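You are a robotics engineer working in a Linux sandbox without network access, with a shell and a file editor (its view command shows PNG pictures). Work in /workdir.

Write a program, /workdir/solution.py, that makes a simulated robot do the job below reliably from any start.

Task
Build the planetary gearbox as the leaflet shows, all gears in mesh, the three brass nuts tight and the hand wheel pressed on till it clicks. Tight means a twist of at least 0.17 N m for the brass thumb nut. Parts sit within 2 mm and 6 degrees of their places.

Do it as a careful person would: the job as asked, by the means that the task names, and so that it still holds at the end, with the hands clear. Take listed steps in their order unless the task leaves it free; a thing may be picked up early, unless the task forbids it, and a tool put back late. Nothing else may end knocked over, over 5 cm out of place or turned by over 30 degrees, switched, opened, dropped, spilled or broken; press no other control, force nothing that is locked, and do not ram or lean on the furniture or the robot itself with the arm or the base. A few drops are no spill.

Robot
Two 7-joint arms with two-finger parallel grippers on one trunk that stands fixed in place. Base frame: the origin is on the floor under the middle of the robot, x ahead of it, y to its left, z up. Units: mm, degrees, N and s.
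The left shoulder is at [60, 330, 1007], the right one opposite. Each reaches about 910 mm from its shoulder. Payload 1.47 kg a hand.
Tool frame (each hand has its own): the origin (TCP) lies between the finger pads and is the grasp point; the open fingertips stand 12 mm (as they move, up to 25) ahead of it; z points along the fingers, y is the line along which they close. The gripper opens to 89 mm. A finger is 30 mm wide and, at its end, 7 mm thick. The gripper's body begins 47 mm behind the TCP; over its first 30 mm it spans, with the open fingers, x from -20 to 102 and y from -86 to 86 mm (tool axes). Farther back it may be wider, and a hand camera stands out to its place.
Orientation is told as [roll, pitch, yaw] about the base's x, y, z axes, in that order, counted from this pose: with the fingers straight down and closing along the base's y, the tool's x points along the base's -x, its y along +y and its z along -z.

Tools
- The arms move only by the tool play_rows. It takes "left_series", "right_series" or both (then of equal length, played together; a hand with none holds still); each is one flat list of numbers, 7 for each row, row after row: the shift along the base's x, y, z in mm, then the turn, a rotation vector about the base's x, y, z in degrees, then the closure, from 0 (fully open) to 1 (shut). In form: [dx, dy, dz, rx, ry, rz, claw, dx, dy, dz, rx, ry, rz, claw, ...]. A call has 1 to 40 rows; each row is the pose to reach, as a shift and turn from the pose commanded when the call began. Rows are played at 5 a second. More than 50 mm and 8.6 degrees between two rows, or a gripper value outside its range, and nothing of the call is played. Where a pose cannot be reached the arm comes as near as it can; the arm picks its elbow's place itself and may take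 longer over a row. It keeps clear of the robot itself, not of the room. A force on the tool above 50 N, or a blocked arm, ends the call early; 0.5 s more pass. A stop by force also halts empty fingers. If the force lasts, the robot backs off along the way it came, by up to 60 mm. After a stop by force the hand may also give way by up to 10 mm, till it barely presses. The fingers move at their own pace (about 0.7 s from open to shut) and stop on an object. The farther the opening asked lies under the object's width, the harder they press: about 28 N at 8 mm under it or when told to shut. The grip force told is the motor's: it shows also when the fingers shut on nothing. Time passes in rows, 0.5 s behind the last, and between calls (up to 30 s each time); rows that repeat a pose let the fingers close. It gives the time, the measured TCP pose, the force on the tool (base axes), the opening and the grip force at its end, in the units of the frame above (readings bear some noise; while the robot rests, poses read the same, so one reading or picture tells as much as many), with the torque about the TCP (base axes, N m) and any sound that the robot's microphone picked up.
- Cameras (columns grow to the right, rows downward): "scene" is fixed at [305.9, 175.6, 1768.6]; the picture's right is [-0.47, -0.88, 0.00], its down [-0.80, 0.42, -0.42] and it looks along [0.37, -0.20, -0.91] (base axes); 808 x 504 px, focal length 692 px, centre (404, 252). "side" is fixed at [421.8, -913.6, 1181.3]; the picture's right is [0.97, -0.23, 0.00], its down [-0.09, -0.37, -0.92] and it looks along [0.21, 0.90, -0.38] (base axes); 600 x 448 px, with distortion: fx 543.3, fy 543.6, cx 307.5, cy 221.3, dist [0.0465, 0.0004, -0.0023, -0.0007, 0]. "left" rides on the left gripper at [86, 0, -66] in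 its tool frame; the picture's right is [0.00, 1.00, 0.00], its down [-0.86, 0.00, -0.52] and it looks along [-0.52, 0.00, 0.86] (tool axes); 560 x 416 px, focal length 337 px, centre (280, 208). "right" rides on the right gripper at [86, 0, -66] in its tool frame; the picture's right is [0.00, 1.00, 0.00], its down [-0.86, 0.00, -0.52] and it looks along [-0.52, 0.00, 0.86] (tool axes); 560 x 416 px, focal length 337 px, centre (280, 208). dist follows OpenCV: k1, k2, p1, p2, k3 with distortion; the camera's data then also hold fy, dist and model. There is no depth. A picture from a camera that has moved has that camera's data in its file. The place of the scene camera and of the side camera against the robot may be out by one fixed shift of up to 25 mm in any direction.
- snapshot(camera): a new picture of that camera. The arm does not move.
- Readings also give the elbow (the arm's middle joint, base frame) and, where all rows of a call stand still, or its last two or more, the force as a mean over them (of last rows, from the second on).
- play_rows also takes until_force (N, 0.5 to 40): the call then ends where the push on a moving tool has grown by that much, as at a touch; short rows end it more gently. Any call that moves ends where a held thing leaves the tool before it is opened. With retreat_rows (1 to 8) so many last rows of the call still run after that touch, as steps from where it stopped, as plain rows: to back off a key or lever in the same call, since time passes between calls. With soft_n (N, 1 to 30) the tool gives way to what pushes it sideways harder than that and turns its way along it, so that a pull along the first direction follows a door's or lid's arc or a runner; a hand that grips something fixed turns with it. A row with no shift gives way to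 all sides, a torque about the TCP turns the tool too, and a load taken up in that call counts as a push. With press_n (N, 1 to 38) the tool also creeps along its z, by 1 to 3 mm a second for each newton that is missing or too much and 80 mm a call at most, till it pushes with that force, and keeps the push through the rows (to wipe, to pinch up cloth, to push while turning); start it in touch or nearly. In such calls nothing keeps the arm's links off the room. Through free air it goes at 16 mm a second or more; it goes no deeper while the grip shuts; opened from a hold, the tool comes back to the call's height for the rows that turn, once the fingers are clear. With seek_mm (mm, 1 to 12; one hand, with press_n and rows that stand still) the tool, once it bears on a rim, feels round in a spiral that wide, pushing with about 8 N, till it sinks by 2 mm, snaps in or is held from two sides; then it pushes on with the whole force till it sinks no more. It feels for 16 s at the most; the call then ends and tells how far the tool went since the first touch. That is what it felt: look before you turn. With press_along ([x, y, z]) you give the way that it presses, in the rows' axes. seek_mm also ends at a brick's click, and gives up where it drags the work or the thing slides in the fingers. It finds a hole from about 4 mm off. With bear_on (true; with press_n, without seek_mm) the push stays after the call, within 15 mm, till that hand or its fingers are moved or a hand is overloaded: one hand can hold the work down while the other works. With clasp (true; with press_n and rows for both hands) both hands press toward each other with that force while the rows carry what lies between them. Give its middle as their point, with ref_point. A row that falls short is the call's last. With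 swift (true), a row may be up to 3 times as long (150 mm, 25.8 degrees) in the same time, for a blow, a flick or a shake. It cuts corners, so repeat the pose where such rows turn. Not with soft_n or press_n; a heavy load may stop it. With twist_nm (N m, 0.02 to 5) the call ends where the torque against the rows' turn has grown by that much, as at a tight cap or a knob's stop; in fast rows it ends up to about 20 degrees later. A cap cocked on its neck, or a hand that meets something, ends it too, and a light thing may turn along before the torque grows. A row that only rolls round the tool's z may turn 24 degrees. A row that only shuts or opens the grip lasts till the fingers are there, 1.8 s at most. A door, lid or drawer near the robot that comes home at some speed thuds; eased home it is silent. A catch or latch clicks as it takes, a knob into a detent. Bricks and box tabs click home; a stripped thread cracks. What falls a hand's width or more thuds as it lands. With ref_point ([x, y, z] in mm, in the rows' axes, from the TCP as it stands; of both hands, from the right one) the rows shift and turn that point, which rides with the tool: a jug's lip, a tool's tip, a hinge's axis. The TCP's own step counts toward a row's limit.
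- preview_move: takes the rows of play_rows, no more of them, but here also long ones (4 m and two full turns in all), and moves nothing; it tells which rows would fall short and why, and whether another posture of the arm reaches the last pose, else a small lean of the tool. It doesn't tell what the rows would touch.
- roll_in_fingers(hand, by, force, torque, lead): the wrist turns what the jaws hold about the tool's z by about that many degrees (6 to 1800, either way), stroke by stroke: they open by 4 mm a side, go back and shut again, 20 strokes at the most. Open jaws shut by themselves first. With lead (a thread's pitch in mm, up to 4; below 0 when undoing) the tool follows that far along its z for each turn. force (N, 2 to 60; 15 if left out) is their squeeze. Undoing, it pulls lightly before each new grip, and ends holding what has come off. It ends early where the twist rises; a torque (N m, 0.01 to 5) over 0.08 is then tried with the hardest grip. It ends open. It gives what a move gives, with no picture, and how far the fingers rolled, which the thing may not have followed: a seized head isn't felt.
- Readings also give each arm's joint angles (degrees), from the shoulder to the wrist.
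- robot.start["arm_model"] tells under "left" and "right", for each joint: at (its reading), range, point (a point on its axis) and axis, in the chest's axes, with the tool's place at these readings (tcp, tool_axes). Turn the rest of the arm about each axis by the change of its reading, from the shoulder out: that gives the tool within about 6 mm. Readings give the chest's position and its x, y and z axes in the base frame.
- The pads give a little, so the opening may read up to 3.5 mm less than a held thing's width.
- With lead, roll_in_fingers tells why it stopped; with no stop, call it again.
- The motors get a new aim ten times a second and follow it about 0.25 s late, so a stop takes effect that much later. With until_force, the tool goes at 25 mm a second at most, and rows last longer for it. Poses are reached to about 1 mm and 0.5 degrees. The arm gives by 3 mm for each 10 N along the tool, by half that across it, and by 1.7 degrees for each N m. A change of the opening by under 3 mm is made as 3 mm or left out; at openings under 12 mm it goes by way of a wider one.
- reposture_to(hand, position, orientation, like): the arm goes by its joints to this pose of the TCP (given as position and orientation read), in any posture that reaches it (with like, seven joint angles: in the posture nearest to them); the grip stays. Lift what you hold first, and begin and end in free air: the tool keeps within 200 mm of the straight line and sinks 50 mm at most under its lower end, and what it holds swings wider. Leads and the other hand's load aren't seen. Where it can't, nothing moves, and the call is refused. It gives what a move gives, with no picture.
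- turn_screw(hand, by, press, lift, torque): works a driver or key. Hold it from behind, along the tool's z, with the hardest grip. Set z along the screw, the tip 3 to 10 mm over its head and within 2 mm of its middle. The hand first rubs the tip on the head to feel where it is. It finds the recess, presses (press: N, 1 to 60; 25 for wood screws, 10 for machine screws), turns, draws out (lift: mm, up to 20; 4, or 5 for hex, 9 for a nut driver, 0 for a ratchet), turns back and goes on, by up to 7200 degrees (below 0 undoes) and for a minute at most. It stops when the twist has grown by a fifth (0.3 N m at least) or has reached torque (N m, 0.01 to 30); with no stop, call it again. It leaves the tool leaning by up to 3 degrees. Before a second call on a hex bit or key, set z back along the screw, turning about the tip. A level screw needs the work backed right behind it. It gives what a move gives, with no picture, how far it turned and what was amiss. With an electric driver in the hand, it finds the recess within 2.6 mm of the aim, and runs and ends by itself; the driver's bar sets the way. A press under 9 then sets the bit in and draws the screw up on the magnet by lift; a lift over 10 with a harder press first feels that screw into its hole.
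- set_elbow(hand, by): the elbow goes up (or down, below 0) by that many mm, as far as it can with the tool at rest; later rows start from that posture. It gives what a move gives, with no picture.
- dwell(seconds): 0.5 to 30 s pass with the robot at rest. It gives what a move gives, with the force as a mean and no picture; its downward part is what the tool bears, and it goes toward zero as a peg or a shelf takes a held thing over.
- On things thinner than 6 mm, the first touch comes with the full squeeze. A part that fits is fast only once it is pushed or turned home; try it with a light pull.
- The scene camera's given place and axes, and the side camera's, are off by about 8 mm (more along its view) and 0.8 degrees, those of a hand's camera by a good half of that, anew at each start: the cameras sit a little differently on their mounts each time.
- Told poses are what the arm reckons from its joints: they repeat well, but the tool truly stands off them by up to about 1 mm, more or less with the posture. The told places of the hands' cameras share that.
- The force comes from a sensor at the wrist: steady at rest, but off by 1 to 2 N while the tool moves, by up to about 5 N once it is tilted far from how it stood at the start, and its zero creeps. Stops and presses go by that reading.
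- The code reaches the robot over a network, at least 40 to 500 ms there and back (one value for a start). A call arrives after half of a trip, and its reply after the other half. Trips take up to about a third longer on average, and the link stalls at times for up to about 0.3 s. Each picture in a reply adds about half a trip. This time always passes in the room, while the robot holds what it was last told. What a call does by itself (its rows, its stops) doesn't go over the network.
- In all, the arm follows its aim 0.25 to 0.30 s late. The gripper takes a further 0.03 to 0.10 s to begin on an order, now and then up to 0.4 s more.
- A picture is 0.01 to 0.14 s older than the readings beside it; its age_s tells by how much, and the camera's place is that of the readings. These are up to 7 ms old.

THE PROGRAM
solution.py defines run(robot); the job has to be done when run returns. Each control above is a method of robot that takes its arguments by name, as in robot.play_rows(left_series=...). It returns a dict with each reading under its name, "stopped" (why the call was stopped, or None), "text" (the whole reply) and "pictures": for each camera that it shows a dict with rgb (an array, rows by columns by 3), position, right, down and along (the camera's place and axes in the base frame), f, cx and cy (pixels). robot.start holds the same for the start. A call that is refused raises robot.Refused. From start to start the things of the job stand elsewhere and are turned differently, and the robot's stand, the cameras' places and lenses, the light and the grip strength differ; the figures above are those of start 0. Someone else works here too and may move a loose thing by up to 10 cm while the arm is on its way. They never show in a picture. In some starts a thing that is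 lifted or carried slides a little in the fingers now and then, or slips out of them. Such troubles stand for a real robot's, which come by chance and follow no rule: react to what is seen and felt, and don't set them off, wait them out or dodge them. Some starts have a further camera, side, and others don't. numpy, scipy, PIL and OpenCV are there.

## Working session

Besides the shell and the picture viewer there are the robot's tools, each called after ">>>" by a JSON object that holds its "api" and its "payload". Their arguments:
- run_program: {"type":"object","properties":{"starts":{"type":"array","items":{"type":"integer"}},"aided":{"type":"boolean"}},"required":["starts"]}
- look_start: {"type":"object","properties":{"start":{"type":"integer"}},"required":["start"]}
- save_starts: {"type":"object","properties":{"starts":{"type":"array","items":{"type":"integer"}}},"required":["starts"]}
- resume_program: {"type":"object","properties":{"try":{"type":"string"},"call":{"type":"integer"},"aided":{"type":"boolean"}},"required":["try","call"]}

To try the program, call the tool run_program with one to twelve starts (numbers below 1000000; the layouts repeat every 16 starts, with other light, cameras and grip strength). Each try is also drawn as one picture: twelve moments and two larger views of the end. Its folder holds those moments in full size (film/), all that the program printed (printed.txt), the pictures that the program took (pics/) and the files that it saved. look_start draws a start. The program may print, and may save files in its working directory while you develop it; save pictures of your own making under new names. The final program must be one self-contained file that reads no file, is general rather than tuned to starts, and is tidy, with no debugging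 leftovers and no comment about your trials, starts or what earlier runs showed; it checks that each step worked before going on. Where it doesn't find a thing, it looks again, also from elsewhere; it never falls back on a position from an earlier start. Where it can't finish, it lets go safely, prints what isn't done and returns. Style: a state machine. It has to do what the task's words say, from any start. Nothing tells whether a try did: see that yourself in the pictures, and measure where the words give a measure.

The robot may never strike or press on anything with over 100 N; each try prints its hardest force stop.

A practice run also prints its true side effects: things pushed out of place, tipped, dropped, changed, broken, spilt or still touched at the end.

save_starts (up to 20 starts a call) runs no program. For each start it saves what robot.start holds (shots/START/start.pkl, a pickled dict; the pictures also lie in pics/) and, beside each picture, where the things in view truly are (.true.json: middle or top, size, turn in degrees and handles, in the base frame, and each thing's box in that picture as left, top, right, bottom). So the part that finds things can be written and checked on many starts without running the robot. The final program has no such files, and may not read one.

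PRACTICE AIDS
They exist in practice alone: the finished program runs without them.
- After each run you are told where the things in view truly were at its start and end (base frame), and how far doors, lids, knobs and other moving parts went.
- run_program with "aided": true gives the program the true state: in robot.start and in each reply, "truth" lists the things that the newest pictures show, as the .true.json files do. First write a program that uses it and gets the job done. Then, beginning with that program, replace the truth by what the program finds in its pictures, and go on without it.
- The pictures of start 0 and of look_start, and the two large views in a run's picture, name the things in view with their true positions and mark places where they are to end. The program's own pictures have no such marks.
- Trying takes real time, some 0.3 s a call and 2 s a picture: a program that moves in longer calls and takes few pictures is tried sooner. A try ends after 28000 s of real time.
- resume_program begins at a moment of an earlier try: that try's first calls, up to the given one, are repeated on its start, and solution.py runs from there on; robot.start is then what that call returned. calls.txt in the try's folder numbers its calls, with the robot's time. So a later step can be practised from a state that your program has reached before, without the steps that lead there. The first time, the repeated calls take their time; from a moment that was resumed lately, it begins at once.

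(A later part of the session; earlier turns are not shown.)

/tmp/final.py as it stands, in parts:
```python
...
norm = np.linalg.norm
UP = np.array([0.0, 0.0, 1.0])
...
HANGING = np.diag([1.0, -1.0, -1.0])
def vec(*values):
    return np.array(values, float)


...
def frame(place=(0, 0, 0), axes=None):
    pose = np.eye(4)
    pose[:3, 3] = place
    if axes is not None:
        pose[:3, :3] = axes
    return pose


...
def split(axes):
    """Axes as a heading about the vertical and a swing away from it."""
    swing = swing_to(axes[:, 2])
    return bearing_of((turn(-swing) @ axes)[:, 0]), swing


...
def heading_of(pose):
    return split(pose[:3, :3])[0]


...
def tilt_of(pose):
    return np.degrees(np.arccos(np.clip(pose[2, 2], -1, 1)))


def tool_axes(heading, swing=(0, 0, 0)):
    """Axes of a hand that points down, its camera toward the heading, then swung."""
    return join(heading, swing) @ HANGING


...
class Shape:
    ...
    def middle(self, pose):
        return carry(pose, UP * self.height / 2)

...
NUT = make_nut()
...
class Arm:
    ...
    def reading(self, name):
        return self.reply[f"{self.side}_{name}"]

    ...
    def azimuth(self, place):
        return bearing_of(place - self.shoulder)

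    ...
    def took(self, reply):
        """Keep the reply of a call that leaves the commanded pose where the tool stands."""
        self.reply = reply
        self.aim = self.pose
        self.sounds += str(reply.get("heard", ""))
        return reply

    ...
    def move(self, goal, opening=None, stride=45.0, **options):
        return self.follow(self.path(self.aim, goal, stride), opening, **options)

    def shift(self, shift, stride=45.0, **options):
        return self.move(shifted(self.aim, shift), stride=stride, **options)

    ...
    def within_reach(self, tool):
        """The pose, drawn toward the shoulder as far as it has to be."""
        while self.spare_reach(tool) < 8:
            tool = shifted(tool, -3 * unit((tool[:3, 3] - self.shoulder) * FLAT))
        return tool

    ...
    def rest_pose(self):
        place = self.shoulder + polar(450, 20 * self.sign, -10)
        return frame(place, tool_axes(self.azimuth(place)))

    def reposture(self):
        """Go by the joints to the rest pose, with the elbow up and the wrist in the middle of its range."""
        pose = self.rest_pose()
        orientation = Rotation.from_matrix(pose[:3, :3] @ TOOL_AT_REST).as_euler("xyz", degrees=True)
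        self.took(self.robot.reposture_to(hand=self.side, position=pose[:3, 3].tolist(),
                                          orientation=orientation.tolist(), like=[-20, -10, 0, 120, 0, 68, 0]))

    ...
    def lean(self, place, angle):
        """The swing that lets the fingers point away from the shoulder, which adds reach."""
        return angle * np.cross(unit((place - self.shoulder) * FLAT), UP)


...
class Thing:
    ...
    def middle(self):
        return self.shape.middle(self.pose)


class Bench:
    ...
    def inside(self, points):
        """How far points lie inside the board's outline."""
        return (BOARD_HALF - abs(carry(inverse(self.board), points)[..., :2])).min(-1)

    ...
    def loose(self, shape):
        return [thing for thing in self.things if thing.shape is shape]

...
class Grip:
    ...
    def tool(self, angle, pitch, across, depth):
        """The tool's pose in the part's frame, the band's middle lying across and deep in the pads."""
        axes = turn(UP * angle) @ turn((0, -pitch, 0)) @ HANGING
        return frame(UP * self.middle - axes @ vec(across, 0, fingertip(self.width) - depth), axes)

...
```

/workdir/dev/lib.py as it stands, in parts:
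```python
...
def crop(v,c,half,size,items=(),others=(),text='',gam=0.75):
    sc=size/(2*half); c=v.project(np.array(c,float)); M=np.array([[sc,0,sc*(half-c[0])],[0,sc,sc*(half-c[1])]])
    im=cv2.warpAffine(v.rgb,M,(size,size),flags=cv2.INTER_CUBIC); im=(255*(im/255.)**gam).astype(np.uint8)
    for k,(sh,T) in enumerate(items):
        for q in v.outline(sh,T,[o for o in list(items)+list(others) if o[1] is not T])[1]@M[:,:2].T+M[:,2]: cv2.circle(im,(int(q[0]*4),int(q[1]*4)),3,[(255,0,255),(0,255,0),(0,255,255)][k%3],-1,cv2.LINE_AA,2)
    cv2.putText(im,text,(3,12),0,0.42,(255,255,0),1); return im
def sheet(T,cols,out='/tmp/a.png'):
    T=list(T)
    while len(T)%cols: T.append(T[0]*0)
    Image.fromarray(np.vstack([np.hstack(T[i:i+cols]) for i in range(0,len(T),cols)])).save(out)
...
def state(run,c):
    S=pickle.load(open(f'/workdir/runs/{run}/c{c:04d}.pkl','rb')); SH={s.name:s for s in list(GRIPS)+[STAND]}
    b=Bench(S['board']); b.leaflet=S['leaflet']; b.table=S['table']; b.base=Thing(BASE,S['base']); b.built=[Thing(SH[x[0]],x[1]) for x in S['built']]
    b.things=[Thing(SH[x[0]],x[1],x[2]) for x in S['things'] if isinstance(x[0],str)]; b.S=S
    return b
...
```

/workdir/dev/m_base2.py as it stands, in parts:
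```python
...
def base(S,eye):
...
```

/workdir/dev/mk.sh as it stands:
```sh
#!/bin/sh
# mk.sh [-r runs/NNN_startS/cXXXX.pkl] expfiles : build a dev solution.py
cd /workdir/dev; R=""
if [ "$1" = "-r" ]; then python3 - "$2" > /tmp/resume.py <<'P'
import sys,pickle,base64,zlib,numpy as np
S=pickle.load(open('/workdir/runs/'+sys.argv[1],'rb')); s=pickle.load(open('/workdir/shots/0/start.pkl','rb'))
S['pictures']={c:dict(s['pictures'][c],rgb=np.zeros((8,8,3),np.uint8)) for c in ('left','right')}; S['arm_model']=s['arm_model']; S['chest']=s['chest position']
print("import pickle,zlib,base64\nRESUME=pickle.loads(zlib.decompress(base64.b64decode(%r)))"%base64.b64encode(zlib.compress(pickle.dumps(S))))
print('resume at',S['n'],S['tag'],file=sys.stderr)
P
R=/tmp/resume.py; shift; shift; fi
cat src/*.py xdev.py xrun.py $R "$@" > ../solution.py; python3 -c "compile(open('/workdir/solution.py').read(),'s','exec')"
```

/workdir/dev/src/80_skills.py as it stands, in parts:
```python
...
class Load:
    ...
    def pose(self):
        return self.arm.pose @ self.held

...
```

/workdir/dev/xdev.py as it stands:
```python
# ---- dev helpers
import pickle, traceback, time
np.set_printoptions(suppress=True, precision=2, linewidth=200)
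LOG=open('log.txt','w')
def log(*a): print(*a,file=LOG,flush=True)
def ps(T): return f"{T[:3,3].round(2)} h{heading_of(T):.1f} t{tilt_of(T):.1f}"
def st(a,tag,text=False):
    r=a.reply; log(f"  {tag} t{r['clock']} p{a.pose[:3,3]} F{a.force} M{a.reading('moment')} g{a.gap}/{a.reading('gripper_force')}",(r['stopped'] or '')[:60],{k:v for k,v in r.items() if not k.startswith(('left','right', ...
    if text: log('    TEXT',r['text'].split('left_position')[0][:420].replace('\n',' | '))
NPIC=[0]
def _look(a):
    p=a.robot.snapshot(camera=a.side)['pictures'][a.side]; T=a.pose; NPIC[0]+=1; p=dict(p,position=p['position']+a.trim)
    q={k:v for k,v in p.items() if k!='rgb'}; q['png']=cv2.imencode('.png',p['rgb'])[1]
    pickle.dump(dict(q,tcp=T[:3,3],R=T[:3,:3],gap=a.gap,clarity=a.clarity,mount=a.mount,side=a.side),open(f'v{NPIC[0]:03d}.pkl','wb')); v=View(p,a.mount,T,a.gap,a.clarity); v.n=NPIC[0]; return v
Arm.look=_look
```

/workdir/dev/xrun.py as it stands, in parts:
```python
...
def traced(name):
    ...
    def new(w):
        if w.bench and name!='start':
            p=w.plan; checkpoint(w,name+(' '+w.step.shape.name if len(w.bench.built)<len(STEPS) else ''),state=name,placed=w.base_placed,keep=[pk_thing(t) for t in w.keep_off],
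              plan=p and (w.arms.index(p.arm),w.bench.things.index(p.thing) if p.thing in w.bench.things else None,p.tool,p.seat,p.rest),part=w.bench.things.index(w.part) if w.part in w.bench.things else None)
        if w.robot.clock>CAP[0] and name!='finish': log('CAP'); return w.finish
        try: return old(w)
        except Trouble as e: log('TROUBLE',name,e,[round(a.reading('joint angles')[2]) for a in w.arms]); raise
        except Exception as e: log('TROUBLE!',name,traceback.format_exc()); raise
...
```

>>> {"api": "run_program", "payload": {"starts": [62,48,51,60,61,52,50,54,57,58,63]}}

```text
start 62: the program ran to its end; ended at 2199 s after 676 calls; force stops 0; side effects: none; picture: runs/023_start62/film.png
truly, at the start (base frame, mm): gearbox base middle [702.0, -67.0, 796.0], turned -89.0 degrees; large bearing middle [637.0, 135.0, 758.0], turned 101.0 degrees; output carrier middle [777.0, -201.0, 773.0], turned -64.0 degrees; middle carrier middle [653.0, -193.0, 768.0], turned 75.0 degrees; planet gear middle [683.0, 204.0, 759.0], turned 103.0 degrees; planet gear middle [518.0, -98.0, 745.0], turned 104.0 degrees; planet gear middle [526.0, 25.0, 752.0], turned -54.0 degrees; planet gear middle [554.0, 230.0, 759.0], turned 160.0 degrees; planet gear middle [583.0, 296.0, 745.0], turned -162.0 degrees; planet gear middle [588.0, 81.0, 759.0], turned -4.0 degrees; ring gear middle [843.0, 237.0, 760.0], turned 57.0 degrees; ring gear middle [767.0, 71.0, 763.0], turned -89.0 degrees; input sun gear middle [860.0, -319.0, 764.0], turned 122.0 degrees; gearbox cover middle [762.0, -387.0, 761.0], turned -67.0 degrees; small bearing middle [522.0, 98.0, 743.0], turned -13.0 degrees; shaft spacer middle [660.0, 82.0, 759.0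], turned -73.0 degrees
truly, at the end (base frame, mm): gearbox base middle [621.0, -40.0, 796.0], turned -89.0 degrees; large bearing middle [621.0, -40.0, 787.0], turned 61.0 degrees; output carrier middle [621.0, -40.0, 790.0], turned 2.0 degrees; middle carrier middle [621.0, -40.0, 811.0], turned 121.0 degrees; planet gear middle [609.0, -22.0, 820.0], turned 73.0 degrees; planet gear middle [610.0, -21.0, 802.0], turned -134.0 degrees; planet gear middle [611.0, -58.0, 802.0], turned -14.0 degrees; planet gear middle [611.0, -59.0, 820.0], turned 75.0 degrees; planet gear middle [643.0, -39.0, 820.0], turned -169.0 degrees; planet gear middle [643.0, -39.0, 802.0], turned -45.0 degrees; ring gear middle [618.0, -46.0, 818.0], turned 151.0 degrees; ring gear middle [627.0, -40.0, 799.0], turned -89.0 degrees; input sun gear middle [620.0, -40.0, 839.0], turned -175.0 degrees; gearbox cover middle [617.0, -34.0, 834.0], turned 31.0 degrees; small bearing middle [620.0, -40.0, 839.0], turned 9.0 degrees; shaft spacer middle [620.0, -40.0, 848.0], turned -91.0 degrees
plan_move: there is no way to take the small bearing
The gearbox is built.

start 48: the program ran to its end; ended at 2322 s after 710 calls; force stops 0; side effects: none; picture: runs/023_start48/film.png
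truly, at the start (base frame, mm): gearbox base middle [715.0, -70.0, 796.0], turned -90.0 degrees; large bearing middle [638.0, -250.0, 758.0], turned -5.0 degrees; output carrier middle [812.0, -235.0, 771.0], turned -98.0 degrees; middle carrier middle [775.0, -430.0, 754.0], turned -84.0 degrees; planet gear middle [553.0, 82.0, 759.0], turned -173.0 degrees; planet gear middle [663.0, 179.0, 759.0], turned 100.0 degrees; planet gear middle [530.0, 135.0, 745.0], turned 161.0 degrees; planet gear middle [623.0, 272.0, 745.0], turned -153.0 degrees; planet gear middle [581.0, 228.0, 759.0], turned 10.0 degrees; planet gear middle [604.0, 80.0, 759.0], turned -5.0 degrees; ring gear middle [762.0, 293.0, 756.0], turned -24.0 degrees; ring gear middle [750.0, 130.0, 763.0], turned -1.0 degrees; input sun gear middle [602.0, -23.0, 778.0], turned 128.0 degrees; gearbox cover middle [785.0, -328.0, 761.0], turned -90.0 degrees; small bearing middle [748.0, -192.0, 757.0], turned -41.0 degrees; shaft spacer middle [658.0, -204.0, 759.0], turned -68.0 degrees
truly, at the end (base frame, mm): gearbox base middle [616.0, -24.0, 796.0], turned -90.0 degrees; large bearing middle [616.0, -24.0, 787.0], turned -17.0 degrees; output carrier middle [616.0, -24.0, 790.0], turned -1.0 degrees; middle carrier middle [616.0, -24.0, 811.0], turned 0.0 degrees; planet gear middle [605.0, -5.0, 802.0], turned 138.0 degrees; planet gear middle [605.0, -6.0, 820.0], turned 75.0 degrees; planet gear middle [638.0, -24.0, 802.0], turned 163.0 degrees; planet gear middle [605.0, -43.0, 820.0], turned 166.0 degrees; planet gear middle [638.0, -24.0, 820.0], turned 14.0 degrees; planet gear middle [605.0, -43.0, 802.0], turned -17.0 degrees; ring gear middle [613.0, -19.0, 818.0], turned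 30.0 degrees; ring gear middle [613.0, -19.0, 799.0], turned 30.0 degrees; input sun gear middle [616.0, -25.0, 839.0], turned 150.0 degrees; gearbox cover middle [622.0, -24.0, 834.0], turned -90.0 degrees; small bearing middle [615.0, -25.0, 839.0], turned -18.0 degrees; shaft spacer middle [615.0, -25.0, 848.0], turned -53.0 degrees
shift_base: the right arm did not get through
The gearbox is built.

start 51: the program ran to its end; ended at 2303 s after 711 calls; force stops 1, the hardest at 50 N; side effects: none; picture: runs/023_start51/film.png
truly, at the start (base frame, mm): gearbox base middle [715.0, -120.0, 796.0], turned -90.0 degrees; large bearing middle [680.0, -256.0, 758.0], turned -137.0 degrees; output carrier middle [806.0, -285.0, 771.0], turned -134.0 degrees; middle carrier middle [722.0, -487.0, 754.0], turned 69.0 degrees; planet gear middle [755.0, 227.0, 745.0], turned 114.0 degrees; planet gear middle [702.0, 102.0, 759.0], turned -59.0 degrees; planet gear middle [811.0, -187.0, 759.0], turned 142.0 degrees; planet gear middle [615.0, 230.0, 745.0], turned 68.0 degrees; planet gear middle [549.0, 243.0, 745.0], turned -55.0 degrees; planet gear middle [604.0, 30.0, 759.0], turned -5.0 degrees; ring gear middle [783.0, 142.0, 763.0], turned -90.0 degrees; ring gear middle [783.0, 17.0, 763.0], turned -90.0 degrees; input sun gear middle [617.0, -273.0, 778.0], turned -147.0 degrees; gearbox cover middle [785.0, -378.0, 761.0], turned -90.0 degrees; small bearing middle [532.0, -267.0, 743.0], turned 144.0 degrees; shaft spacer middle [531.0, -308.0, 745.0], turned 31.0 degrees
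truly, at the end (base frame, mm): gearbox base middle [622.0, -69.0, 796.0], turned -90.0 degrees; large bearing middle [621.0, -69.0, 787.0], turned -145.0 degrees; output carrier middle [621.0, -69.0, 790.0], turned 1.0 degrees; middle carrier middle [621.0, -69.0, 811.0], turned 120.0 degrees; planet gear middle [643.0, -69.0, 820.0], turned 133.0 degrees; planet gear middle [611.0, -51.0, 802.0], turned -106.0 degrees; planet gear middle [642.0, -69.0, 802.0], turned 136.0 degrees; planet gear middle [611.0, -50.0, 820.0], turned 48.0 degrees; planet gear middle [611.0, -88.0, 820.0], turned -134.0 degrees; planet gear middle [610.0, -88.0, 802.0], turned -13.0 degrees; ring gear middle [628.0, -70.0, 818.0], turned -90.0 degrees; ring gear middle [628.0, -69.0, 799.0], turned -90.0 degrees; input sun gear middle [622.0, -69.0, 839.0], turned -121.0 degrees; gearbox cover middle [629.0, -69.0, 834.0], turned -89.0 degrees; small bearing middle [622.0, -69.0, 839.0], turned 176.0 degrees; shaft spacer middle [622.0, -69.0, 848.0], turned 49.0 degrees
The gearbox is built.

start 60: the program ran to its end; ended at 2263 s after 683 calls; force stops 0; side effects: none; picture: runs/023_start60/film.png
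truly, at the start (base frame, mm): gearbox base middle [715.0, -70.0, 796.0], turned -90.0 degrees; large bearing middle [669.0, 123.0, 758.0], turned 180.0 degrees; output carrier middle [788.0, -205.0, 773.0], turned -65.0 degrees; middle carrier middle [695.0, -205.0, 768.0], turned -100.0 degrees; planet gear middle [668.0, 210.0, 759.0], turned -90.0 degrees; planet gear middle [595.0, -91.0, 759.0], turned -139.0 degrees; planet gear middle [543.0, 58.0, 753.0], turned 105.0 degrees; planet gear middle [559.0, 233.0, 759.0], turned 118.0 degrees; planet gear middle [579.0, 298.0, 745.0], turned -162.0 degrees; planet gear middle [604.0, 80.0, 759.0], turned -5.0 degrees; ring gear middle [829.0, 254.0, 759.0], turned -52.0 degrees; ring gear middle [783.0, 67.0, 763.0], turned -90.0 degrees; input sun gear middle [562.0, -287.0, 778.0], turned -148.0 degrees; gearbox cover middle [791.0, -425.0, 755.0], turned -154.0 degrees; small bearing middle [619.0, -135.0, 757.0], turned 73.0 degrees; shaft spacer middle [531.0, 144.0, 745.0], turned -16.0 degrees
truly, at the end (base frame, mm): gearbox base middle [629.0, -29.0, 796.0], turned -90.0 degrees; large bearing middle [629.0, -29.0, 787.0], turned 136.0 degrees; output carrier middle [628.0, -29.0, 790.0], turned 1.0 degrees; middle carrier middle [629.0, -29.0, 811.0], turned -121.0 degrees; planet gear middle [618.0, -10.0, 820.0], turned -102.0 degrees; planet gear middle [618.0, -47.0, 802.0], turned -105.0 degrees; planet gear middle [650.0, -29.0, 802.0], turned 106.0 degrees; planet gear middle [650.0, -29.0, 820.0], turned 135.0 degrees; planet gear middle [618.0, -47.0, 820.0], turned 76.0 degrees; planet gear middle [618.0, -10.0, 802.0], turned -15.0 degrees; ring gear middle [635.0, -29.0, 818.0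], turned -90.0 degrees; ring gear middle [635.0, -29.0, 799.0], turned -90.0 degrees; input sun gear middle [629.0, -29.0, 839.0], turned -123.0 degrees; gearbox cover middle [636.0, -29.0, 834.0], turned -90.0 degrees; small bearing middle [629.0, -29.0, 839.0], turned 133.0 degrees; shaft spacer middle [629.0, -29.0, 848.0], turned -35.0 degrees
The gearbox is built.

start 61: the program ran to its end; ended at 2337 s after 751 calls; force stops 0; side effects: none; picture: runs/023_start61/film.png
truly, at the start (base frame, mm): gearbox base middle [715.0, 30.0, 796.0], turned -90.0 degrees; large bearing middle [600.0, 115.0, 758.0], turned -90.0 degrees; output carrier middle [788.0, -105.0, 773.0], turned -65.0 degrees; middle carrier middle [695.0, -105.0, 768.0], turned -100.0 degrees; planet gear middle [543.0, 169.0, 753.0], turned 64.0 degrees; planet gear middle [538.0, 117.0, 752.0], turned -88.0 degrees; planet gear middle [668.0, 186.0, 759.0], turned -56.0 degrees; planet gear middle [658.0, 243.0, 759.0], turned -154.0 degrees; planet gear middle [638.0, 357.0, 753.0], turned 26.0 degrees; planet gear middle [604.0, 180.0, 759.0], turned -5.0 degrees; ring gear middle [819.0, 370.0, 760.0], turned -122.0 degrees; ring gear middle [789.0, 205.0, 763.0], turned -111.0 degrees; input sun gear middle [578.0, -283.0, 778.0], turned 103.0 degrees; gearbox cover middle [752.0, -268.0, 761.0], turned 90.0 degrees; small bearing middle [536.0, 11.0, 743.0], turned -115.0 degrees; shaft spacer middle [618.0, -9.0, 759.0], turned 176.0 degrees
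truly, at the end (base frame, mm): gearbox base middle [634.0, 64.0, 796.0], turned -90.0 degrees; large bearing middle [634.0, 64.0, 787.0], turned -110.0 degrees; output carrier middle [634.0, 64.0, 790.0], turned 0.0 degrees; middle carrier middle [634.0, 64.0, 811.0], turned -120.0 degrees; planet gear middle [623.0, 45.0, 802.0], turned -76.0 degrees; planet gear middle [623.0, 82.0, 820.0], turned 165.0 degrees; planet gear middle [655.0, 64.0, 802.0], turned -45.0 degrees; planet gear middle [656.0, 64.0, 820.0], turned -132.0 degrees; planet gear middle [623.0, 45.0, 820.0], turned 13.0 degrees; planet gear middle [623.0, 83.0, 802.0], turned -15.0 degrees; ring gear middle [630.0, 59.0, 818.0], turned 150.0 degrees; ring gear middle [640.0, 64.0, 799.0], turned -90.0 degrees; input sun gear middle [634.0, 64.0, 839.0], turned 120.0 degrees; gearbox cover middle [631.0, 58.0, 834.0], turned 150.0 degrees; small bearing middle [634.0, 64.0, 839.0], turned 30.0 degrees; shaft spacer middle [633.0, 64.0, 848.0], turned -135.0 degrees
fetch: the middle carrier is no longer where it was
The gearbox is built.

start 52: the program ran to its end; ended at 2569 s after 774 calls; force stops 0; side effects: none; picture: runs/023_start52/film.png
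truly, at the start (base frame, mm): gearbox base middle [715.0, -170.0, 796.0], turned -90.0 degrees; large bearing middle [600.0, -85.0, 758.0], turned -90.0 degrees; output carrier middle [557.0, -480.0, 771.0], turned 158.0 degrees; middle carrier middle [686.0, -278.0, 768.0], turned -85.0 degrees; planet gear middle [668.0, 110.0, 759.0], turned -90.0 degrees; planet gear middle [574.0, 33.0, 759.0], turned 36.0 degrees; planet gear middle [578.0, -128.0, 759.0], turned -178.0 degrees; planet gear middle [569.0, 94.0, 759.0], turned -23.0 degrees; planet gear middle [587.0, 177.0, 745.0], turned -166.0 degrees; planet gear middle [604.0, -20.0, 759.0], turned -5.0 degrees; ring gear middle [767.0, 128.0, 763.0], turned 144.0 degrees; ring gear middle [795.0, -27.0, 763.0], turned -2.0 degrees; input sun gear middle [624.0, -298.0, 778.0], turned -46.0 degrees; gearbox cover middle [794.0, -471.0, 761.0], turned 1.0 degrees; small bearing middle [636.0, -377.0, 757.0], turned -149.0 degrees; shaft spacer middle [843.0, -225.0, 759.0], turned -176.0 degrees
truly, at the end (base frame, mm): gearbox base middle [616.0, -118.0, 796.0], turned -89.0 degrees; large bearing middle [616.0, -118.0, 787.0], turned -119.0 degrees; output carrier middle [617.0, -118.0, 790.0], turned -119.0 degrees; middle carrier middle [617.0, -118.0, 811.0], turned -120.0 degrees; planet gear middle [606.0, -100.0, 820.0], turned -133.0 degrees; planet gear middle [606.0, -100.0, 802.0], turned -44.0 degrees; planet gear middle [638.0, -118.0, 802.0], turned 137.0 degrees; planet gear middle [606.0, -137.0, 820.0], turned -45.0 degrees; planet gear middle [638.0, -118.0, 820.0], turned 135.0 degrees; planet gear middle [606.0, -137.0, 802.0], turned -14.0 degrees; ring gear middle [613.0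, -124.0, 818.0], turned 151.0 degrees; ring gear middle [613.0, -113.0, 799.0], turned 31.0 degrees; input sun gear middle [617.0, -118.0, 839.0], turned -29.0 degrees; gearbox cover middle [613.0, -113.0, 834.0], turned 31.0 degrees; small bearing middle [617.0, -118.0, 839.0], turned -131.0 degrees; shaft spacer middle [617.0, -118.0, 848.0], turned -173.0 degrees
fetch: the nut is no longer where it was
fit_part: the right arm did not get through
fit_part: the right arm did not get through
The gearbox is built.

start 50: the program ran to its end; ended at 2695 s after 858 calls; force stops 0; side effects: none; picture: runs/023_start50/film.png
truly, at the start (base frame, mm): gearbox base middle [715.0, 30.0, 796.0], turned -90.0 degrees; large bearing middle [542.0, 176.0, 753.0], turned -52.0 degrees; output carrier middle [811.0, -193.0, 771.0], turned 100.0 degrees; middle carrier middle [625.0, -209.0, 768.0], turned -10.0 degrees; planet gear middle [610.0, 46.0, 759.0], turned 48.0 degrees; planet gear middle [785.0, 377.0, 745.0], turned 174.0 degrees; planet gear middle [655.0, 214.0, 759.0], turned -116.0 degrees; planet gear middle [583.0, 397.0, 745.0], turned -142.0 degrees; planet gear middle [528.0, 242.0, 745.0], turned 172.0 degrees; planet gear middle [604.0, 180.0, 759.0], turned -5.0 degrees; ring gear middle [783.0, 292.0, 763.0], turned -90.0 degrees; ring gear middle [783.0, 167.0, 763.0], turned -90.0 degrees; input sun gear middle [747.0, -172.0, 778.0], turned 95.0 degrees; gearbox cover middle [756.0, -313.0, 757.0], turned -177.0 degrees; small bearing middle [524.0, -78.0, 743.0], turned 177.0 degrees; shaft spacer middle [680.0, -93.0, 759.0], turned 109.0 degrees
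truly, at the end (base frame, mm): gearbox base middle [633.0, 29.0, 796.0], turned -91.0 degrees; large bearing middle [633.0, 29.0, 787.0], turned 14.0 degrees; output carrier middle [633.0, 29.0, 790.0], turned 120.0 degrees; middle carrier middle [633.0, 28.0, 811.0], turned -1.0 degrees; planet gear middle [622.0, 11.0, 802.0], turned 13.0 degrees; planet gear middle [621.0, 10.0, 820.0], turned 12.0 degrees; planet gear middle [655.0, 28.0, 802.0], turned -105.0 degrees; planet gear middle [654.0, 29.0, 820.0], turned -134.0 degrees; planet gear middle [622.0, 47.0, 820.0], turned 161.0 degrees; planet gear middle [623.0, 48.0, 802.0], turned -46.0 degrees; ring gear middle [639.0, 29.0, 818.0], turned -91.0 degrees; ring gear middle [640.0, 29.0, 799.0], turned -91.0 degrees; input sun gear middle [632.0, 29.0, 839.0], turned 120.0 degrees; gearbox cover middle [629.0, 23.0, 834.0], turned 149.0 degrees; small bearing middle [632.0, 29.0, 839.0], turned -175.0 degrees; shaft spacer middle [632.0, 29.0, 848.0], turned 106.0 degrees
fit_part: the ring does not go in
The gearbox is built.

start 54: the program ran to its end; ended at 2368 s after 733 calls; force stops 2, the hardest at 50 N; side effects: none; picture: runs/023_start54/film.png
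truly, at the start (base frame, mm): gearbox base middle [715.0, -170.0, 796.0], turned -90.0 degrees; large bearing middle [574.0, -328.0, 758.0], turned 147.0 degrees; output carrier middle [818.0, -287.0, 771.0], turned -16.0 degrees; middle carrier middle [664.0, -308.0, 768.0], turned 85.0 degrees; planet gear middle [615.0, -111.0, 759.0], turned -34.0 degrees; planet gear middle [669.0, -13.0, 759.0], turned 158.0 degrees; planet gear middle [804.0, 176.0, 745.0], turned -110.0 degrees; planet gear middle [615.0, 196.0, 745.0], turned 30.0 degrees; planet gear middle [617.0, 161.0, 752.0], turned 173.0 degrees; planet gear middle [604.0, -20.0, 759.0], turned -5.0 degrees; ring gear middle [783.0, 92.0, 763.0], turned -90.0 degrees; ring gear middle [783.0, -33.0, 763.0], turned -90.0 degrees; input sun gear middle [528.0, -243.0, 764.0], turned 94.0 degrees; gearbox cover middle [785.0, -428.0, 761.0], turned -90.0 degrees; small bearing middle [543.0, -410.0, 751.0], turned 85.0 degrees; shaft spacer middle [629.0, -370.0, 759.0], turned -68.0 degrees
truly, at the end (base frame, mm): gearbox base middle [616.0, -15.0, 796.0], turned -90.0 degrees; large bearing middle [616.0, -15.0, 787.0], turned 149.0 degrees; output carrier middle [617.0, -15.0, 790.0], turned 0.0 degrees; middle carrier middle [617.0, -14.0, 811.0], turned 120.0 degrees; planet gear middle [606.0, -33.0, 820.0], turned -45.0 degrees; planet gear middle [606.0, 4.0, 820.0], turned -106.0 degrees; planet gear middle [606.0, -33.0, 802.0], turned 105.0 degrees; planet gear middle [638.0, -15.0, 802.0], turned 44.0 degrees; planet gear middle [606.0, 4.0, 802.0], turned -105.0 degrees; planet gear middle [639.0, -14.0, 820.0], turned -47.0 degrees; ring gear middle [623.0, -15.0, 799.0], turned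 -90.0 degrees; ring gear middle [614.0, -9.0, 818.0], turned 30.0 degrees; input sun gear middle [616.0, -15.0, 839.0], turned 121.0 degrees; gearbox cover middle [624.0, -15.0, 834.0], turned -90.0 degrees; small bearing middle [616.0, -15.0, 839.0], turned 180.0 degrees; shaft spacer middle [616.0, -15.0, 848.0], turned -38.0 degrees
The gearbox is built.

start 57: the program ran to its end; ended at 2667 s after 863 calls; force stops 0; side effects: none; picture: runs/023_start57/film.png
truly, at the start (base frame, mm): gearbox base middle [698.0, 45.0, 796.0], turned -90.0 degrees; large bearing middle [569.0, 9.0, 758.0], turned -164.0 degrees; output carrier middle [772.0, -90.0, 773.0], turned -65.0 degrees; middle carrier middle [554.0, -260.0, 768.0], turned 177.0 degrees; planet gear middle [715.0, 328.0, 759.0], turned -80.0 degrees; planet gear middle [537.0, 189.0, 759.0], turned 57.0 degrees; planet gear middle [677.0, 218.0, 759.0], turned 131.0 degrees; planet gear middle [560.0, 322.0, 759.0], turned -114.0 degrees; planet gear middle [621.0, 293.0, 759.0], turned 73.0 degrees; planet gear middle [587.0, 194.0, 759.0], turned -5.0 degrees; ring gear middle [809.0, 378.0, 760.0], turned 144.0 degrees; ring gear middle [765.0, 182.0, 763.0], turned -90.0 degrees; input sun gear middle [717.0, -188.0, 778.0], turned -108.0 degrees; gearbox cover middle [766.0, -277.0, 761.0], turned -5.0 degrees; small bearing middle [530.0, -38.0, 751.0], turned 90.0 degrees; shaft spacer middle [802.0, 41.0, 759.0], turned -56.0 degrees
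truly, at the end (base frame, mm): gearbox base middle [601.0, 56.0, 796.0], turned -91.0 degrees; large bearing middle [602.0, 57.0, 787.0], turned -150.0 degrees; output carrier middle [601.0, 56.0, 790.0], turned 0.0 degrees; middle carrier middle [602.0, 57.0, 811.0], turned -121.0 degrees; planet gear middle [591.0, 38.0, 820.0], turned -14.0 degrees; planet gear middle [623.0, 56.0, 802.0], turned 72.0 degrees; planet gear middle [591.0, 38.0, 802.0], turned -166.0 degrees; planet gear middle [623.0, 56.0, 820.0], turned -108.0 degrees; planet gear middle [591.0, 76.0, 820.0], turned 45.0 degrees; planet gear middle [591.0, 75.0, 802.0], turned -15.0 degrees; ring gear middle [598.0, 51.0, 818.0], turned 149.0 degrees; ring gear middle [607.0, 56.0, 799.0], turned -91.0 degrees; input sun gear middle [601.0, 58.0, 839.0], turned -90.0 degrees; gearbox cover middle [608.0, 57.0, 834.0], turned -91.0 degrees; small bearing middle [601.0, 57.0, 839.0], turned -151.0 degrees; shaft spacer middle [601.0, 58.0, 848.0], turned -42.0 degrees
fetch: the planet is no longer where it was
move_part: the small bearing is no longer where it was
move_part: the hand met something on its way to the small bearing
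fit_part: the small bearing does not go in
The gearbox is built.

start 58: the program ran to its end; ended at 2073 s after 678 calls; force stops 0; side effects: none; picture: runs/023_start58/film.png
truly, at the start (base frame, mm): gearbox base middle [715.0, 30.0, 796.0], turned -90.0 degrees; large bearing middle [529.0, 120.0, 744.0], turned -115.0 degrees; output carrier middle [812.0, -80.0, 771.0], turned -93.0 degrees; middle carrier middle [718.0, -121.0, 768.0], turned 73.0 degrees; planet gear middle [551.0, 229.0, 759.0], turned -150.0 degrees; planet gear middle [668.0, 248.0, 759.0], turned -73.0 degrees; planet gear middle [668.0, 186.0, 759.0], turned -56.0 degrees; planet gear middle [593.0, 383.0, 745.0], turned 166.0 degrees; planet gear middle [619.0, 329.0, 759.0], turned -58.0 degrees; planet gear middle [604.0, 180.0, 759.0], turned -5.0 degrees; ring gear middle [749.0, 345.0, 763.0], turned -38.0 degrees; ring gear middle [783.0, 167.0, 763.0], turned -90.0 degrees; input sun gear middle [625.0, 91.0, 778.0], turned -128.0 degrees; gearbox cover middle [771.0, -229.0, 761.0], turned -99.0 degrees; small bearing middle [539.0, -21.0, 743.0], turned 96.0 degrees; shaft spacer middle [646.0, -242.0, 759.0], turned -93.0 degrees
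truly, at the end (base frame, mm): gearbox base middle [614.0, 16.0, 796.0], turned -90.0 degrees; large bearing middle [614.0, 16.0, 787.0], turned -114.0 degrees; output carrier middle [614.0, 15.0, 790.0], turned 1.0 degrees; middle carrier middle [614.0, 15.0, 811.0], turned 121.0 degrees; planet gear middle [603.0, -4.0, 802.0], turned 104.0 degrees; planet gear middle [603.0, 34.0, 820.0], turned -106.0 degrees; planet gear middle [636.0, 15.0, 802.0], turned -42.0 degrees; planet gear middle [603.0, -4.0, 820.0], turned 46.0 degrees; planet gear middle [636.0, 16.0, 820.0], turned -46.0 degrees; planet gear middle [603.0, 34.0, 802.0], turned -15.0 degrees; ring gear middle [621.0, 15.0, 818.0], turned -89.0 degrees; ring gear middle [621.0, 16.0, 799.0], turned -89.0 degrees; input sun gear middle [615.0, 15.0, 839.0], turned -119.0 degrees; gearbox cover middle [621.0, 15.0, 835.0], turned -90.0 degrees; small bearing middle [615.0, 15.0, 840.0], turned 128.0 degrees; shaft spacer middle [646.0, -242.0, 759.0], turned -93.0 degrees
tighten_nut: the nut has not come tight
recover: the left arm did not get through
recover: the left arm did not get through
recover: the left arm did not get through
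recover: the left arm did not get through
recover: the left arm did not get through
recover: the left arm did not get through
recover: the left arm did not get through
recover: the left arm did not get through
finish: the left arm did not get back
finish: the left arm did not get back
finish: the left arm did not get back
finish: the left arm did not get back
finish: the left arm did not get back
finish: the left arm did not get back
finish: the left arm did not get back
finish: the left arm did not get back
finish: the left arm did not get back
Not done: the nut is not fast; the nut is not fitted; the spacer is not fitted; the hand wheel is not fitted

start 63: the program ran to its end; ended at 2437 s after 721 calls; force stops 0; side effects: none; picture: runs/023_start63/film.png
truly, at the start (base frame, mm): gearbox base middle [715.0, -170.0, 796.0], turned -90.0 degrees; large bearing middle [539.0, -161.0, 752.0], turned 103.0 degrees; output carrier middle [726.0, -276.0, 771.0], turned -4.0 degrees; middle carrier middle [564.0, -271.0, 768.0], turned 100.0 degrees; planet gear middle [687.0, 81.0, 759.0], turned 128.0 degrees; planet gear middle [776.0, 190.0, 745.0], turned 3.0 degrees; planet gear middle [702.0, 18.0, 759.0], turned 43.0 degrees; planet gear middle [594.0, 134.0, 759.0], turned -154.0 degrees; planet gear middle [637.0, 173.0, 745.0], turned 4.0 degrees; planet gear middle [604.0, -20.0, 759.0], turned -5.0 degrees; ring gear middle [783.0, 92.0, 763.0], turned -90.0 degrees; ring gear middle [783.0, -33.0, 763.0], turned -90.0 degrees; input sun gear middle [666.0, -447.0, 778.0], turned -42.0 degrees; gearbox cover middle [795.0, -486.0, 761.0], turned -148.0 degrees; small bearing middle [538.0, -97.0, 743.0], turned -6.0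 degrees; shaft spacer middle [799.0, -129.0, 759.0], turned 157.0 degrees
truly, at the end (base frame, mm): gearbox base middle [640.0, -118.0, 796.0], turned -89.0 degrees; large bearing middle [640.0, -118.0, 787.0], turned 46.0 degrees; output carrier middle [641.0, -118.0, 790.0], turned 1.0 degrees; middle carrier middle [641.0, -118.0, 811.0], turned 121.0 degrees; planet gear middle [662.0, -117.0, 802.0], turned 105.0 degrees; planet gear middle [662.0, -118.0, 820.0], turned 15.0 degrees; planet gear middle [629.0, -100.0, 802.0], turned 17.0 degrees; planet gear middle [630.0, -137.0, 820.0], turned -163.0 degrees; planet gear middle [629.0, -100.0, 820.0], turned 16.0 degrees; planet gear middle [630.0, -136.0, 802.0], turned -45.0 degrees; ring gear middle [647.0, -119.0, 818.0], turned -89.0 degrees; ring gear middle [637.0, -112.0, 799.0], turned 31.0 degrees; input sun gear middle [640.0, -119.0, 839.0], turned 1.0 degrees; gearbox cover middle [647.0, -119.0, 834.0], turned -89.0 degrees; small bearing middle [640.0, -119.0, 839.0], turned -149.0 degrees; shaft spacer middle [640.0, -119.0, 848.0], turned -155.0 degrees
fit_part: the left arm did not get through
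The gearbox is built.
```

```bash
cd /workdir
n=$(grep -n "has not come tight" runs/023_start58/log.txt | head -1 | cut -d: -f1); sed -n "$((n-38)),$((n+16))p" runs/023_start58/log.txt | grep -v settled | sed -e 's/  */ /g' | cut -c1-260; tail -5 runs/023_start58/log.txt | cut -c1-260
```

```text
 [-0.8 0.6 -0.5]
CHECK 581 t1594 check nut
 box [188] [614.78 16. 753.71] h0.5 t0.0 0.68
 float v188 
 SEATED nut v188 [0. 0.2 1. ] h0.0 t0.6 s0.78 f0.99 d0.2
 float v188 
CHECK 585 t1601 choose nut
CHECK 585 t1601 tighten_nut nut
 box [189] [615.01 15.97 754.53] h0.3 t0.0 0.53
 * t1675.1 p[591.2 -24.3 865.42] F[ 0.7 -0.5 0.5] M[0.06, 0.11, -0.01] g35.7/0.0 {'fingers rolled': 1060.0, 'strokes': 7}
 * t1730.0 p[591.9 -23.7 863.82] F[ 0.8 -0.1 0.7] M[0.01, 0.13, -0.01] g35.7/0.1 the twist at the wrist rose to the torque asked for {'fingers rolled': 638.0, 'strokes': 6}
 TIGHT 1698.0
CHECK 594 t1733 choose nut
 inspect nut v191 [ 634.29 -323.01 735.45] h7.2 t0.2
CHECK 598 t1742 fetch nut
 grip nut right g23.5 F[ 0.8 -0.3 0.9] [ 0. 0.01 32.27] p-0.2 r-0.0 h-0.1
 held0 v193 [ 0.07 -0.14 32.27] p-0.2 r-0.0 h-0.1 0.61
CHECK 604 t1754 fit_part nut
 held v194 [ 0.09 -0.06 32.65] p-0.2 r-0.1 h-0.1 0.62
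 box [194] [614.01 15.88 754.89] h0.8 t0.0 0.54
 held v195 [ 0.08 -0.11 32.24] p-0.2 r-0.1 h-0.1 0.62
 box [195] [614.14 16. 754.8 ] h0.9 t0.0 0.54
 !short t1777.0 p[590.2 55.2 861.02] F[1.3 1.8 4.1] M[0.05, 0.11, 0.0] g23.5/24.5 
 [ 0.2 0.4 -5. ]
CHECK 613 t1782 check nut
 box [197] [614.57 15.17 753.7 ] h0.7 t0.0 0.66
 float v197 
 SEATED nut v197 [ 0.3 -0.4 -1.7] h-0.1 t1.2 s0.46 f0.84 d0.3
 float v197 
CHECK 617 t1790 choose nut
CHECK 617 t1790 tighten_nut nut
 box [198] [613.54 14.27 754.37] h0.2 t0.0 0.55
 * t1869.4 p[589.8 56. 869.12] F[-0.4 -0.4 0.2] M[0.05, -0.05, 0.01] g18.4/0.1 {'fingers rolled': 1080.0, 'strokes': 7}
 * t1937.2 p[590.2 55.7 869.92] F[-0.1 0. 0. ] M[-0.02, 0.0, 0.0] g18.4/0.1 {'fingers rolled': 1080.0, 'strokes': 7}
 * t2008.5 p[590.9 55.4 869.42] F[-0.4 -0.2 0.1] M[0.01, -0.05, 0.01] g18.4/0.0 {'fingers rolled': 1080.0, 'strokes': 7}
TROUBLE tighten_nut the nut has not come tight [43, -12]
CHECK 627 t2012 recover nut
 !short t2016.9 p[589. 52. 917.42] F[-0.8 0.2 0.5] M[-0.05, -0.09, 0.0] g88.7/0.1 
 [ 10.5 18.3 -64.9]
TROUBLE recover the left arm did not get through [108, -12]
CHECK 630 t2017 recover nut
 !short t2020.4 p[588.8 51.7 917.32] F[-0.6 0.2 0.5] M[-0.05, -0.08, 0.01] g88.7/0.1 
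 [ 10.3 18. -65. ]
TROUBLE recover the left arm did not get through [108, -12]
CHECK 633 t2020 recover nut
 !short t2023.9 p[588.8 51.7 917.32] F[-0.5 0.1 0.5] M[-0.04, -0.06, 0.01] g88.7/0.0 
 [ 10.3 18. -65. ]
TROUBLE recover the left arm did not get through [108, -12]
CHECK 636 t2024 recover nut
 !short t2027.4 p[588.8 51.7 917.32] F[-0.7 0.1 0.4] M[-0.04, -0.09, 0.01] g88.7/0.2 
 [ 10.3 18. -65. ]
TROUBLE recover the left arm did not get through [108, -12]
TROUBLE finish the left arm did not get back [108, -12]
CHECK 675 t2069 finish nut
  !short t2072.4 p[588.8   51.7  917.32] F[-0.7  0.2  0.4] M[-0.06, -0.08, 0.01] g88.7/0.0  
       [ 105.8 -432.3  -79.7]
TROUBLE finish the left arm did not get back [108, -12]
```

View /workdir/runs/023_start58/film.png

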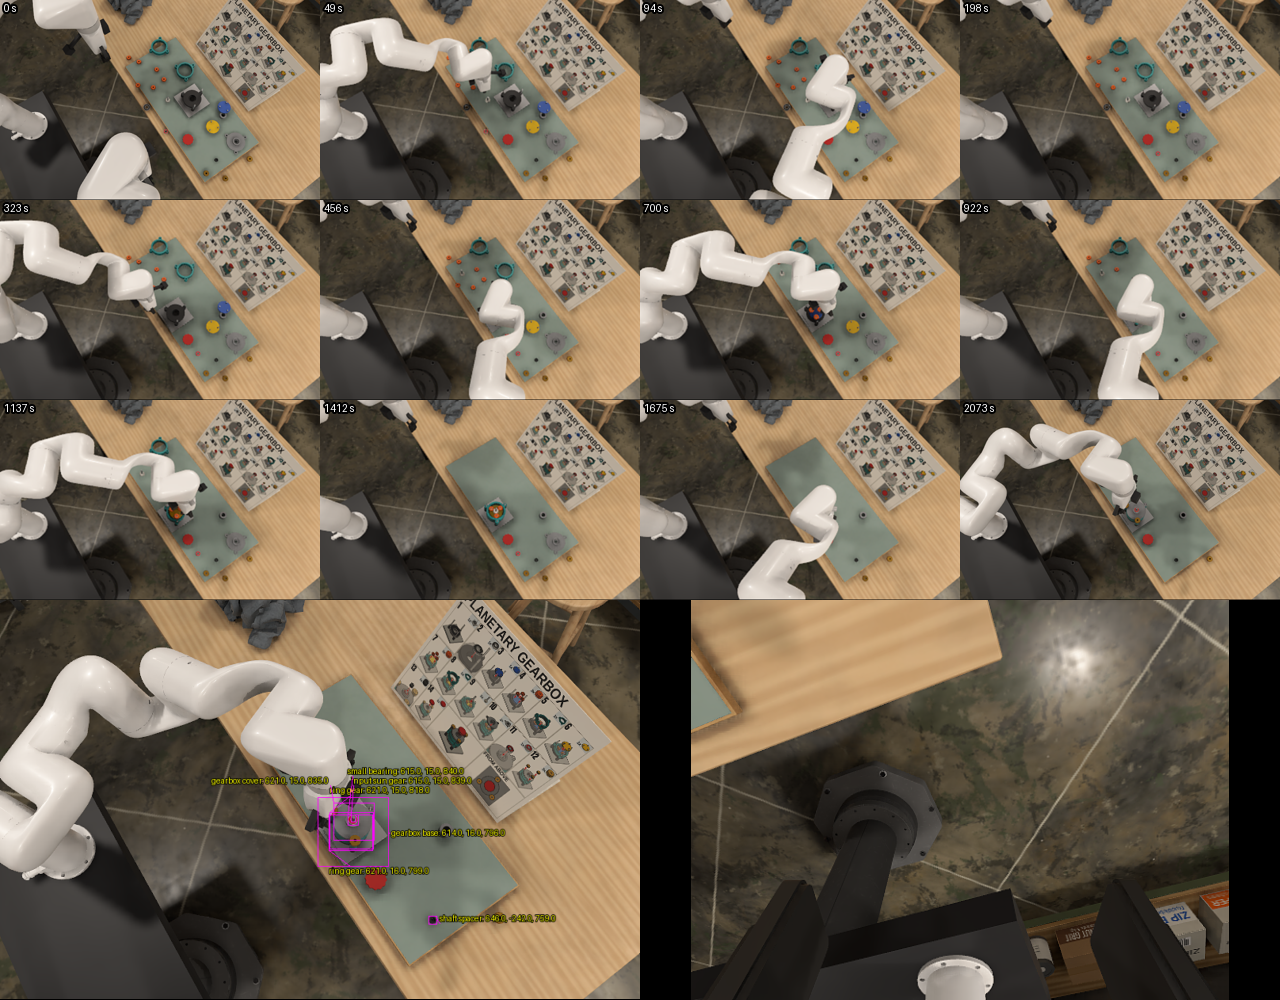

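```bash
cd /workdir; grep -E "things" runs/023_start58/log.txt | cut -c1-400; dev/py <<'E'
run='023_start58'
b=state(run,598); t=min(b.loose(NUT),key=lambda t:norm(t.middle-vec(634,-323,745)))
b0=state(run,594); t0=min(b0.loose(NUT),key=lambda t:norm(t.middle-vec(634,-323,745))); print(ps(t0.pose),ps(t.pose),b.inside(t.middle))
T=[]
for n in (190,191,192,193):
    v=rv(run,n); T.append(crop(v,t.middle,55,300,[(NUT,t.pose)],text=f'{n}'))
c=state(run,617); s=c.base.pose@c.built[-1].pose
for n in (196,197,198):
    v=rv(run,n); T.append(crop(v,NUT.middle(s),60,300,[(NUT,s)],text=f'{n}'))
v=rv(run,195); T.append(crop(v,v.tool[:3,3]+v.tool[:3,2]*25,70,300,text='195'))
sheet(T,4)
E
```

```text
  things riri775,166 riri744,340 ouca810,-80t5 mica717,-121 hawh595,-106 nunu769,-319 plpl667,186 nunu577,-262 plpl666,247 plpl602,180 plpl550,229 plpl618,328 nunu634,-323t176 plpl593,382 smbe539,-21 coco763,-229 labe528,120 stst787,-106 insu625,91 spsp645,-242
[ 634.36 -323.34  753.6 ] h130.9 t176.0 [ 634.29 -323.01  735.45] h7.2 t0.2 -35.13669895676594
```

View /tmp/a.png

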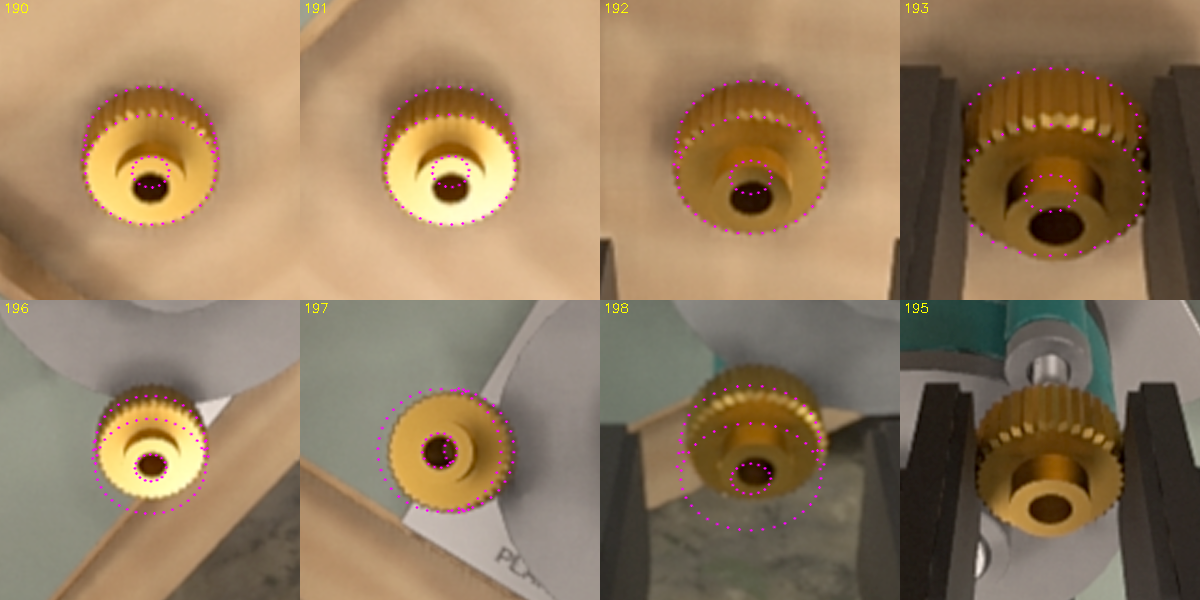

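```bash
cd /workdir; cat > dev/exp9.py <<'E'
def experiment(w):
    for a in w.arms: a.reposture()
    def J(a,tag): log(tag,a.side,a.reading('joint angles'),a.reading('elbow'),a.pose[:3,3].round(1),'h%.1f t%.1f'%(heading_of(a.pose@frame(axes=HANGING)),tilt_of(a.pose)),'t',a.reply['clock'],(a.reply['stopped'] or '')[:80],'|',a.reply['text'].split('left_position')[0].split('clock')[0][:260].replace('\n',' '))
    for a,y in zip(w.arms,(56,-56)):
        P=vec(590,y,920); a.move(frame(P+UP*60,tool_axes(a.azimuth(P))),40); a.move(frame(P,tool_axes(a.azimuth(P)))); J(a,'at')
        for k in range(3):
            a.took(w.robot.roll_in_fingers(hand=a.side,by=1800,torque=0.26,lead=1.0)); a.opening=a.gap; J(a,'rolled')
            if k==0 and a.side=='right': break
        a.shift(UP*35,stride=8); J(a,'up')
        T=a.within_reach(frame(P+vec(-10,-18,110),tool_axes(a.azimuth(P),a.lean(P,31))))
        if a.side=='left': a.move(T,89); J(a,'moved')
        for k in range(2):
            a.took(w.robot.set_elbow(hand=a.side,by=300)); J(a,'elbow')
        a.move(T,89); J(a,'moved')
        a.move(frame(P+UP*30,tool_axes(a.azimuth(P)))); J(a,'back')
        for by in (-60,-100,300,300):
            a.took(w.robot.set_elbow(hand=a.side,by=by)); J(a,f'elbow {by}')
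        a.move(a.rest_pose()); a.reposture()
E
dev/mk.sh exp9.py; grep -h "^TROUBLE" runs/02[23]_*/log.txt | grep -o "\[[-0-9, ]*\]$" | tr '\n' ' '
```

```text
[5, 26] [1, 22] [0, 50] [67, 3] [9, -6] [5, 18] [3, 24] [-12, 0] [-11, 6] [6, 13] [-2, -4] [-2, 15] [7, 27] [16, 10] [-3, 25] [-3, 11] [26, -2] [15, -4] [15, 6] [21, 6] [-1, 20] [-2, 4] [27, 4] [5, -1] [5, 14] [5, 0] [6, 6] [20, -12] [23, 3] [17, 1] [43, -12] [108, -12] [108, -12] [108, -12] [108, -12] [108, -12] [108, -12] [108, -12] [108, -12] [108, -12] [108, -12] [108, -12] [108, -12] [108, -12] [108, -12] [108, -12] [108, -12] [108, -12] [6, 16] [33, 13] [3, -14] 
```

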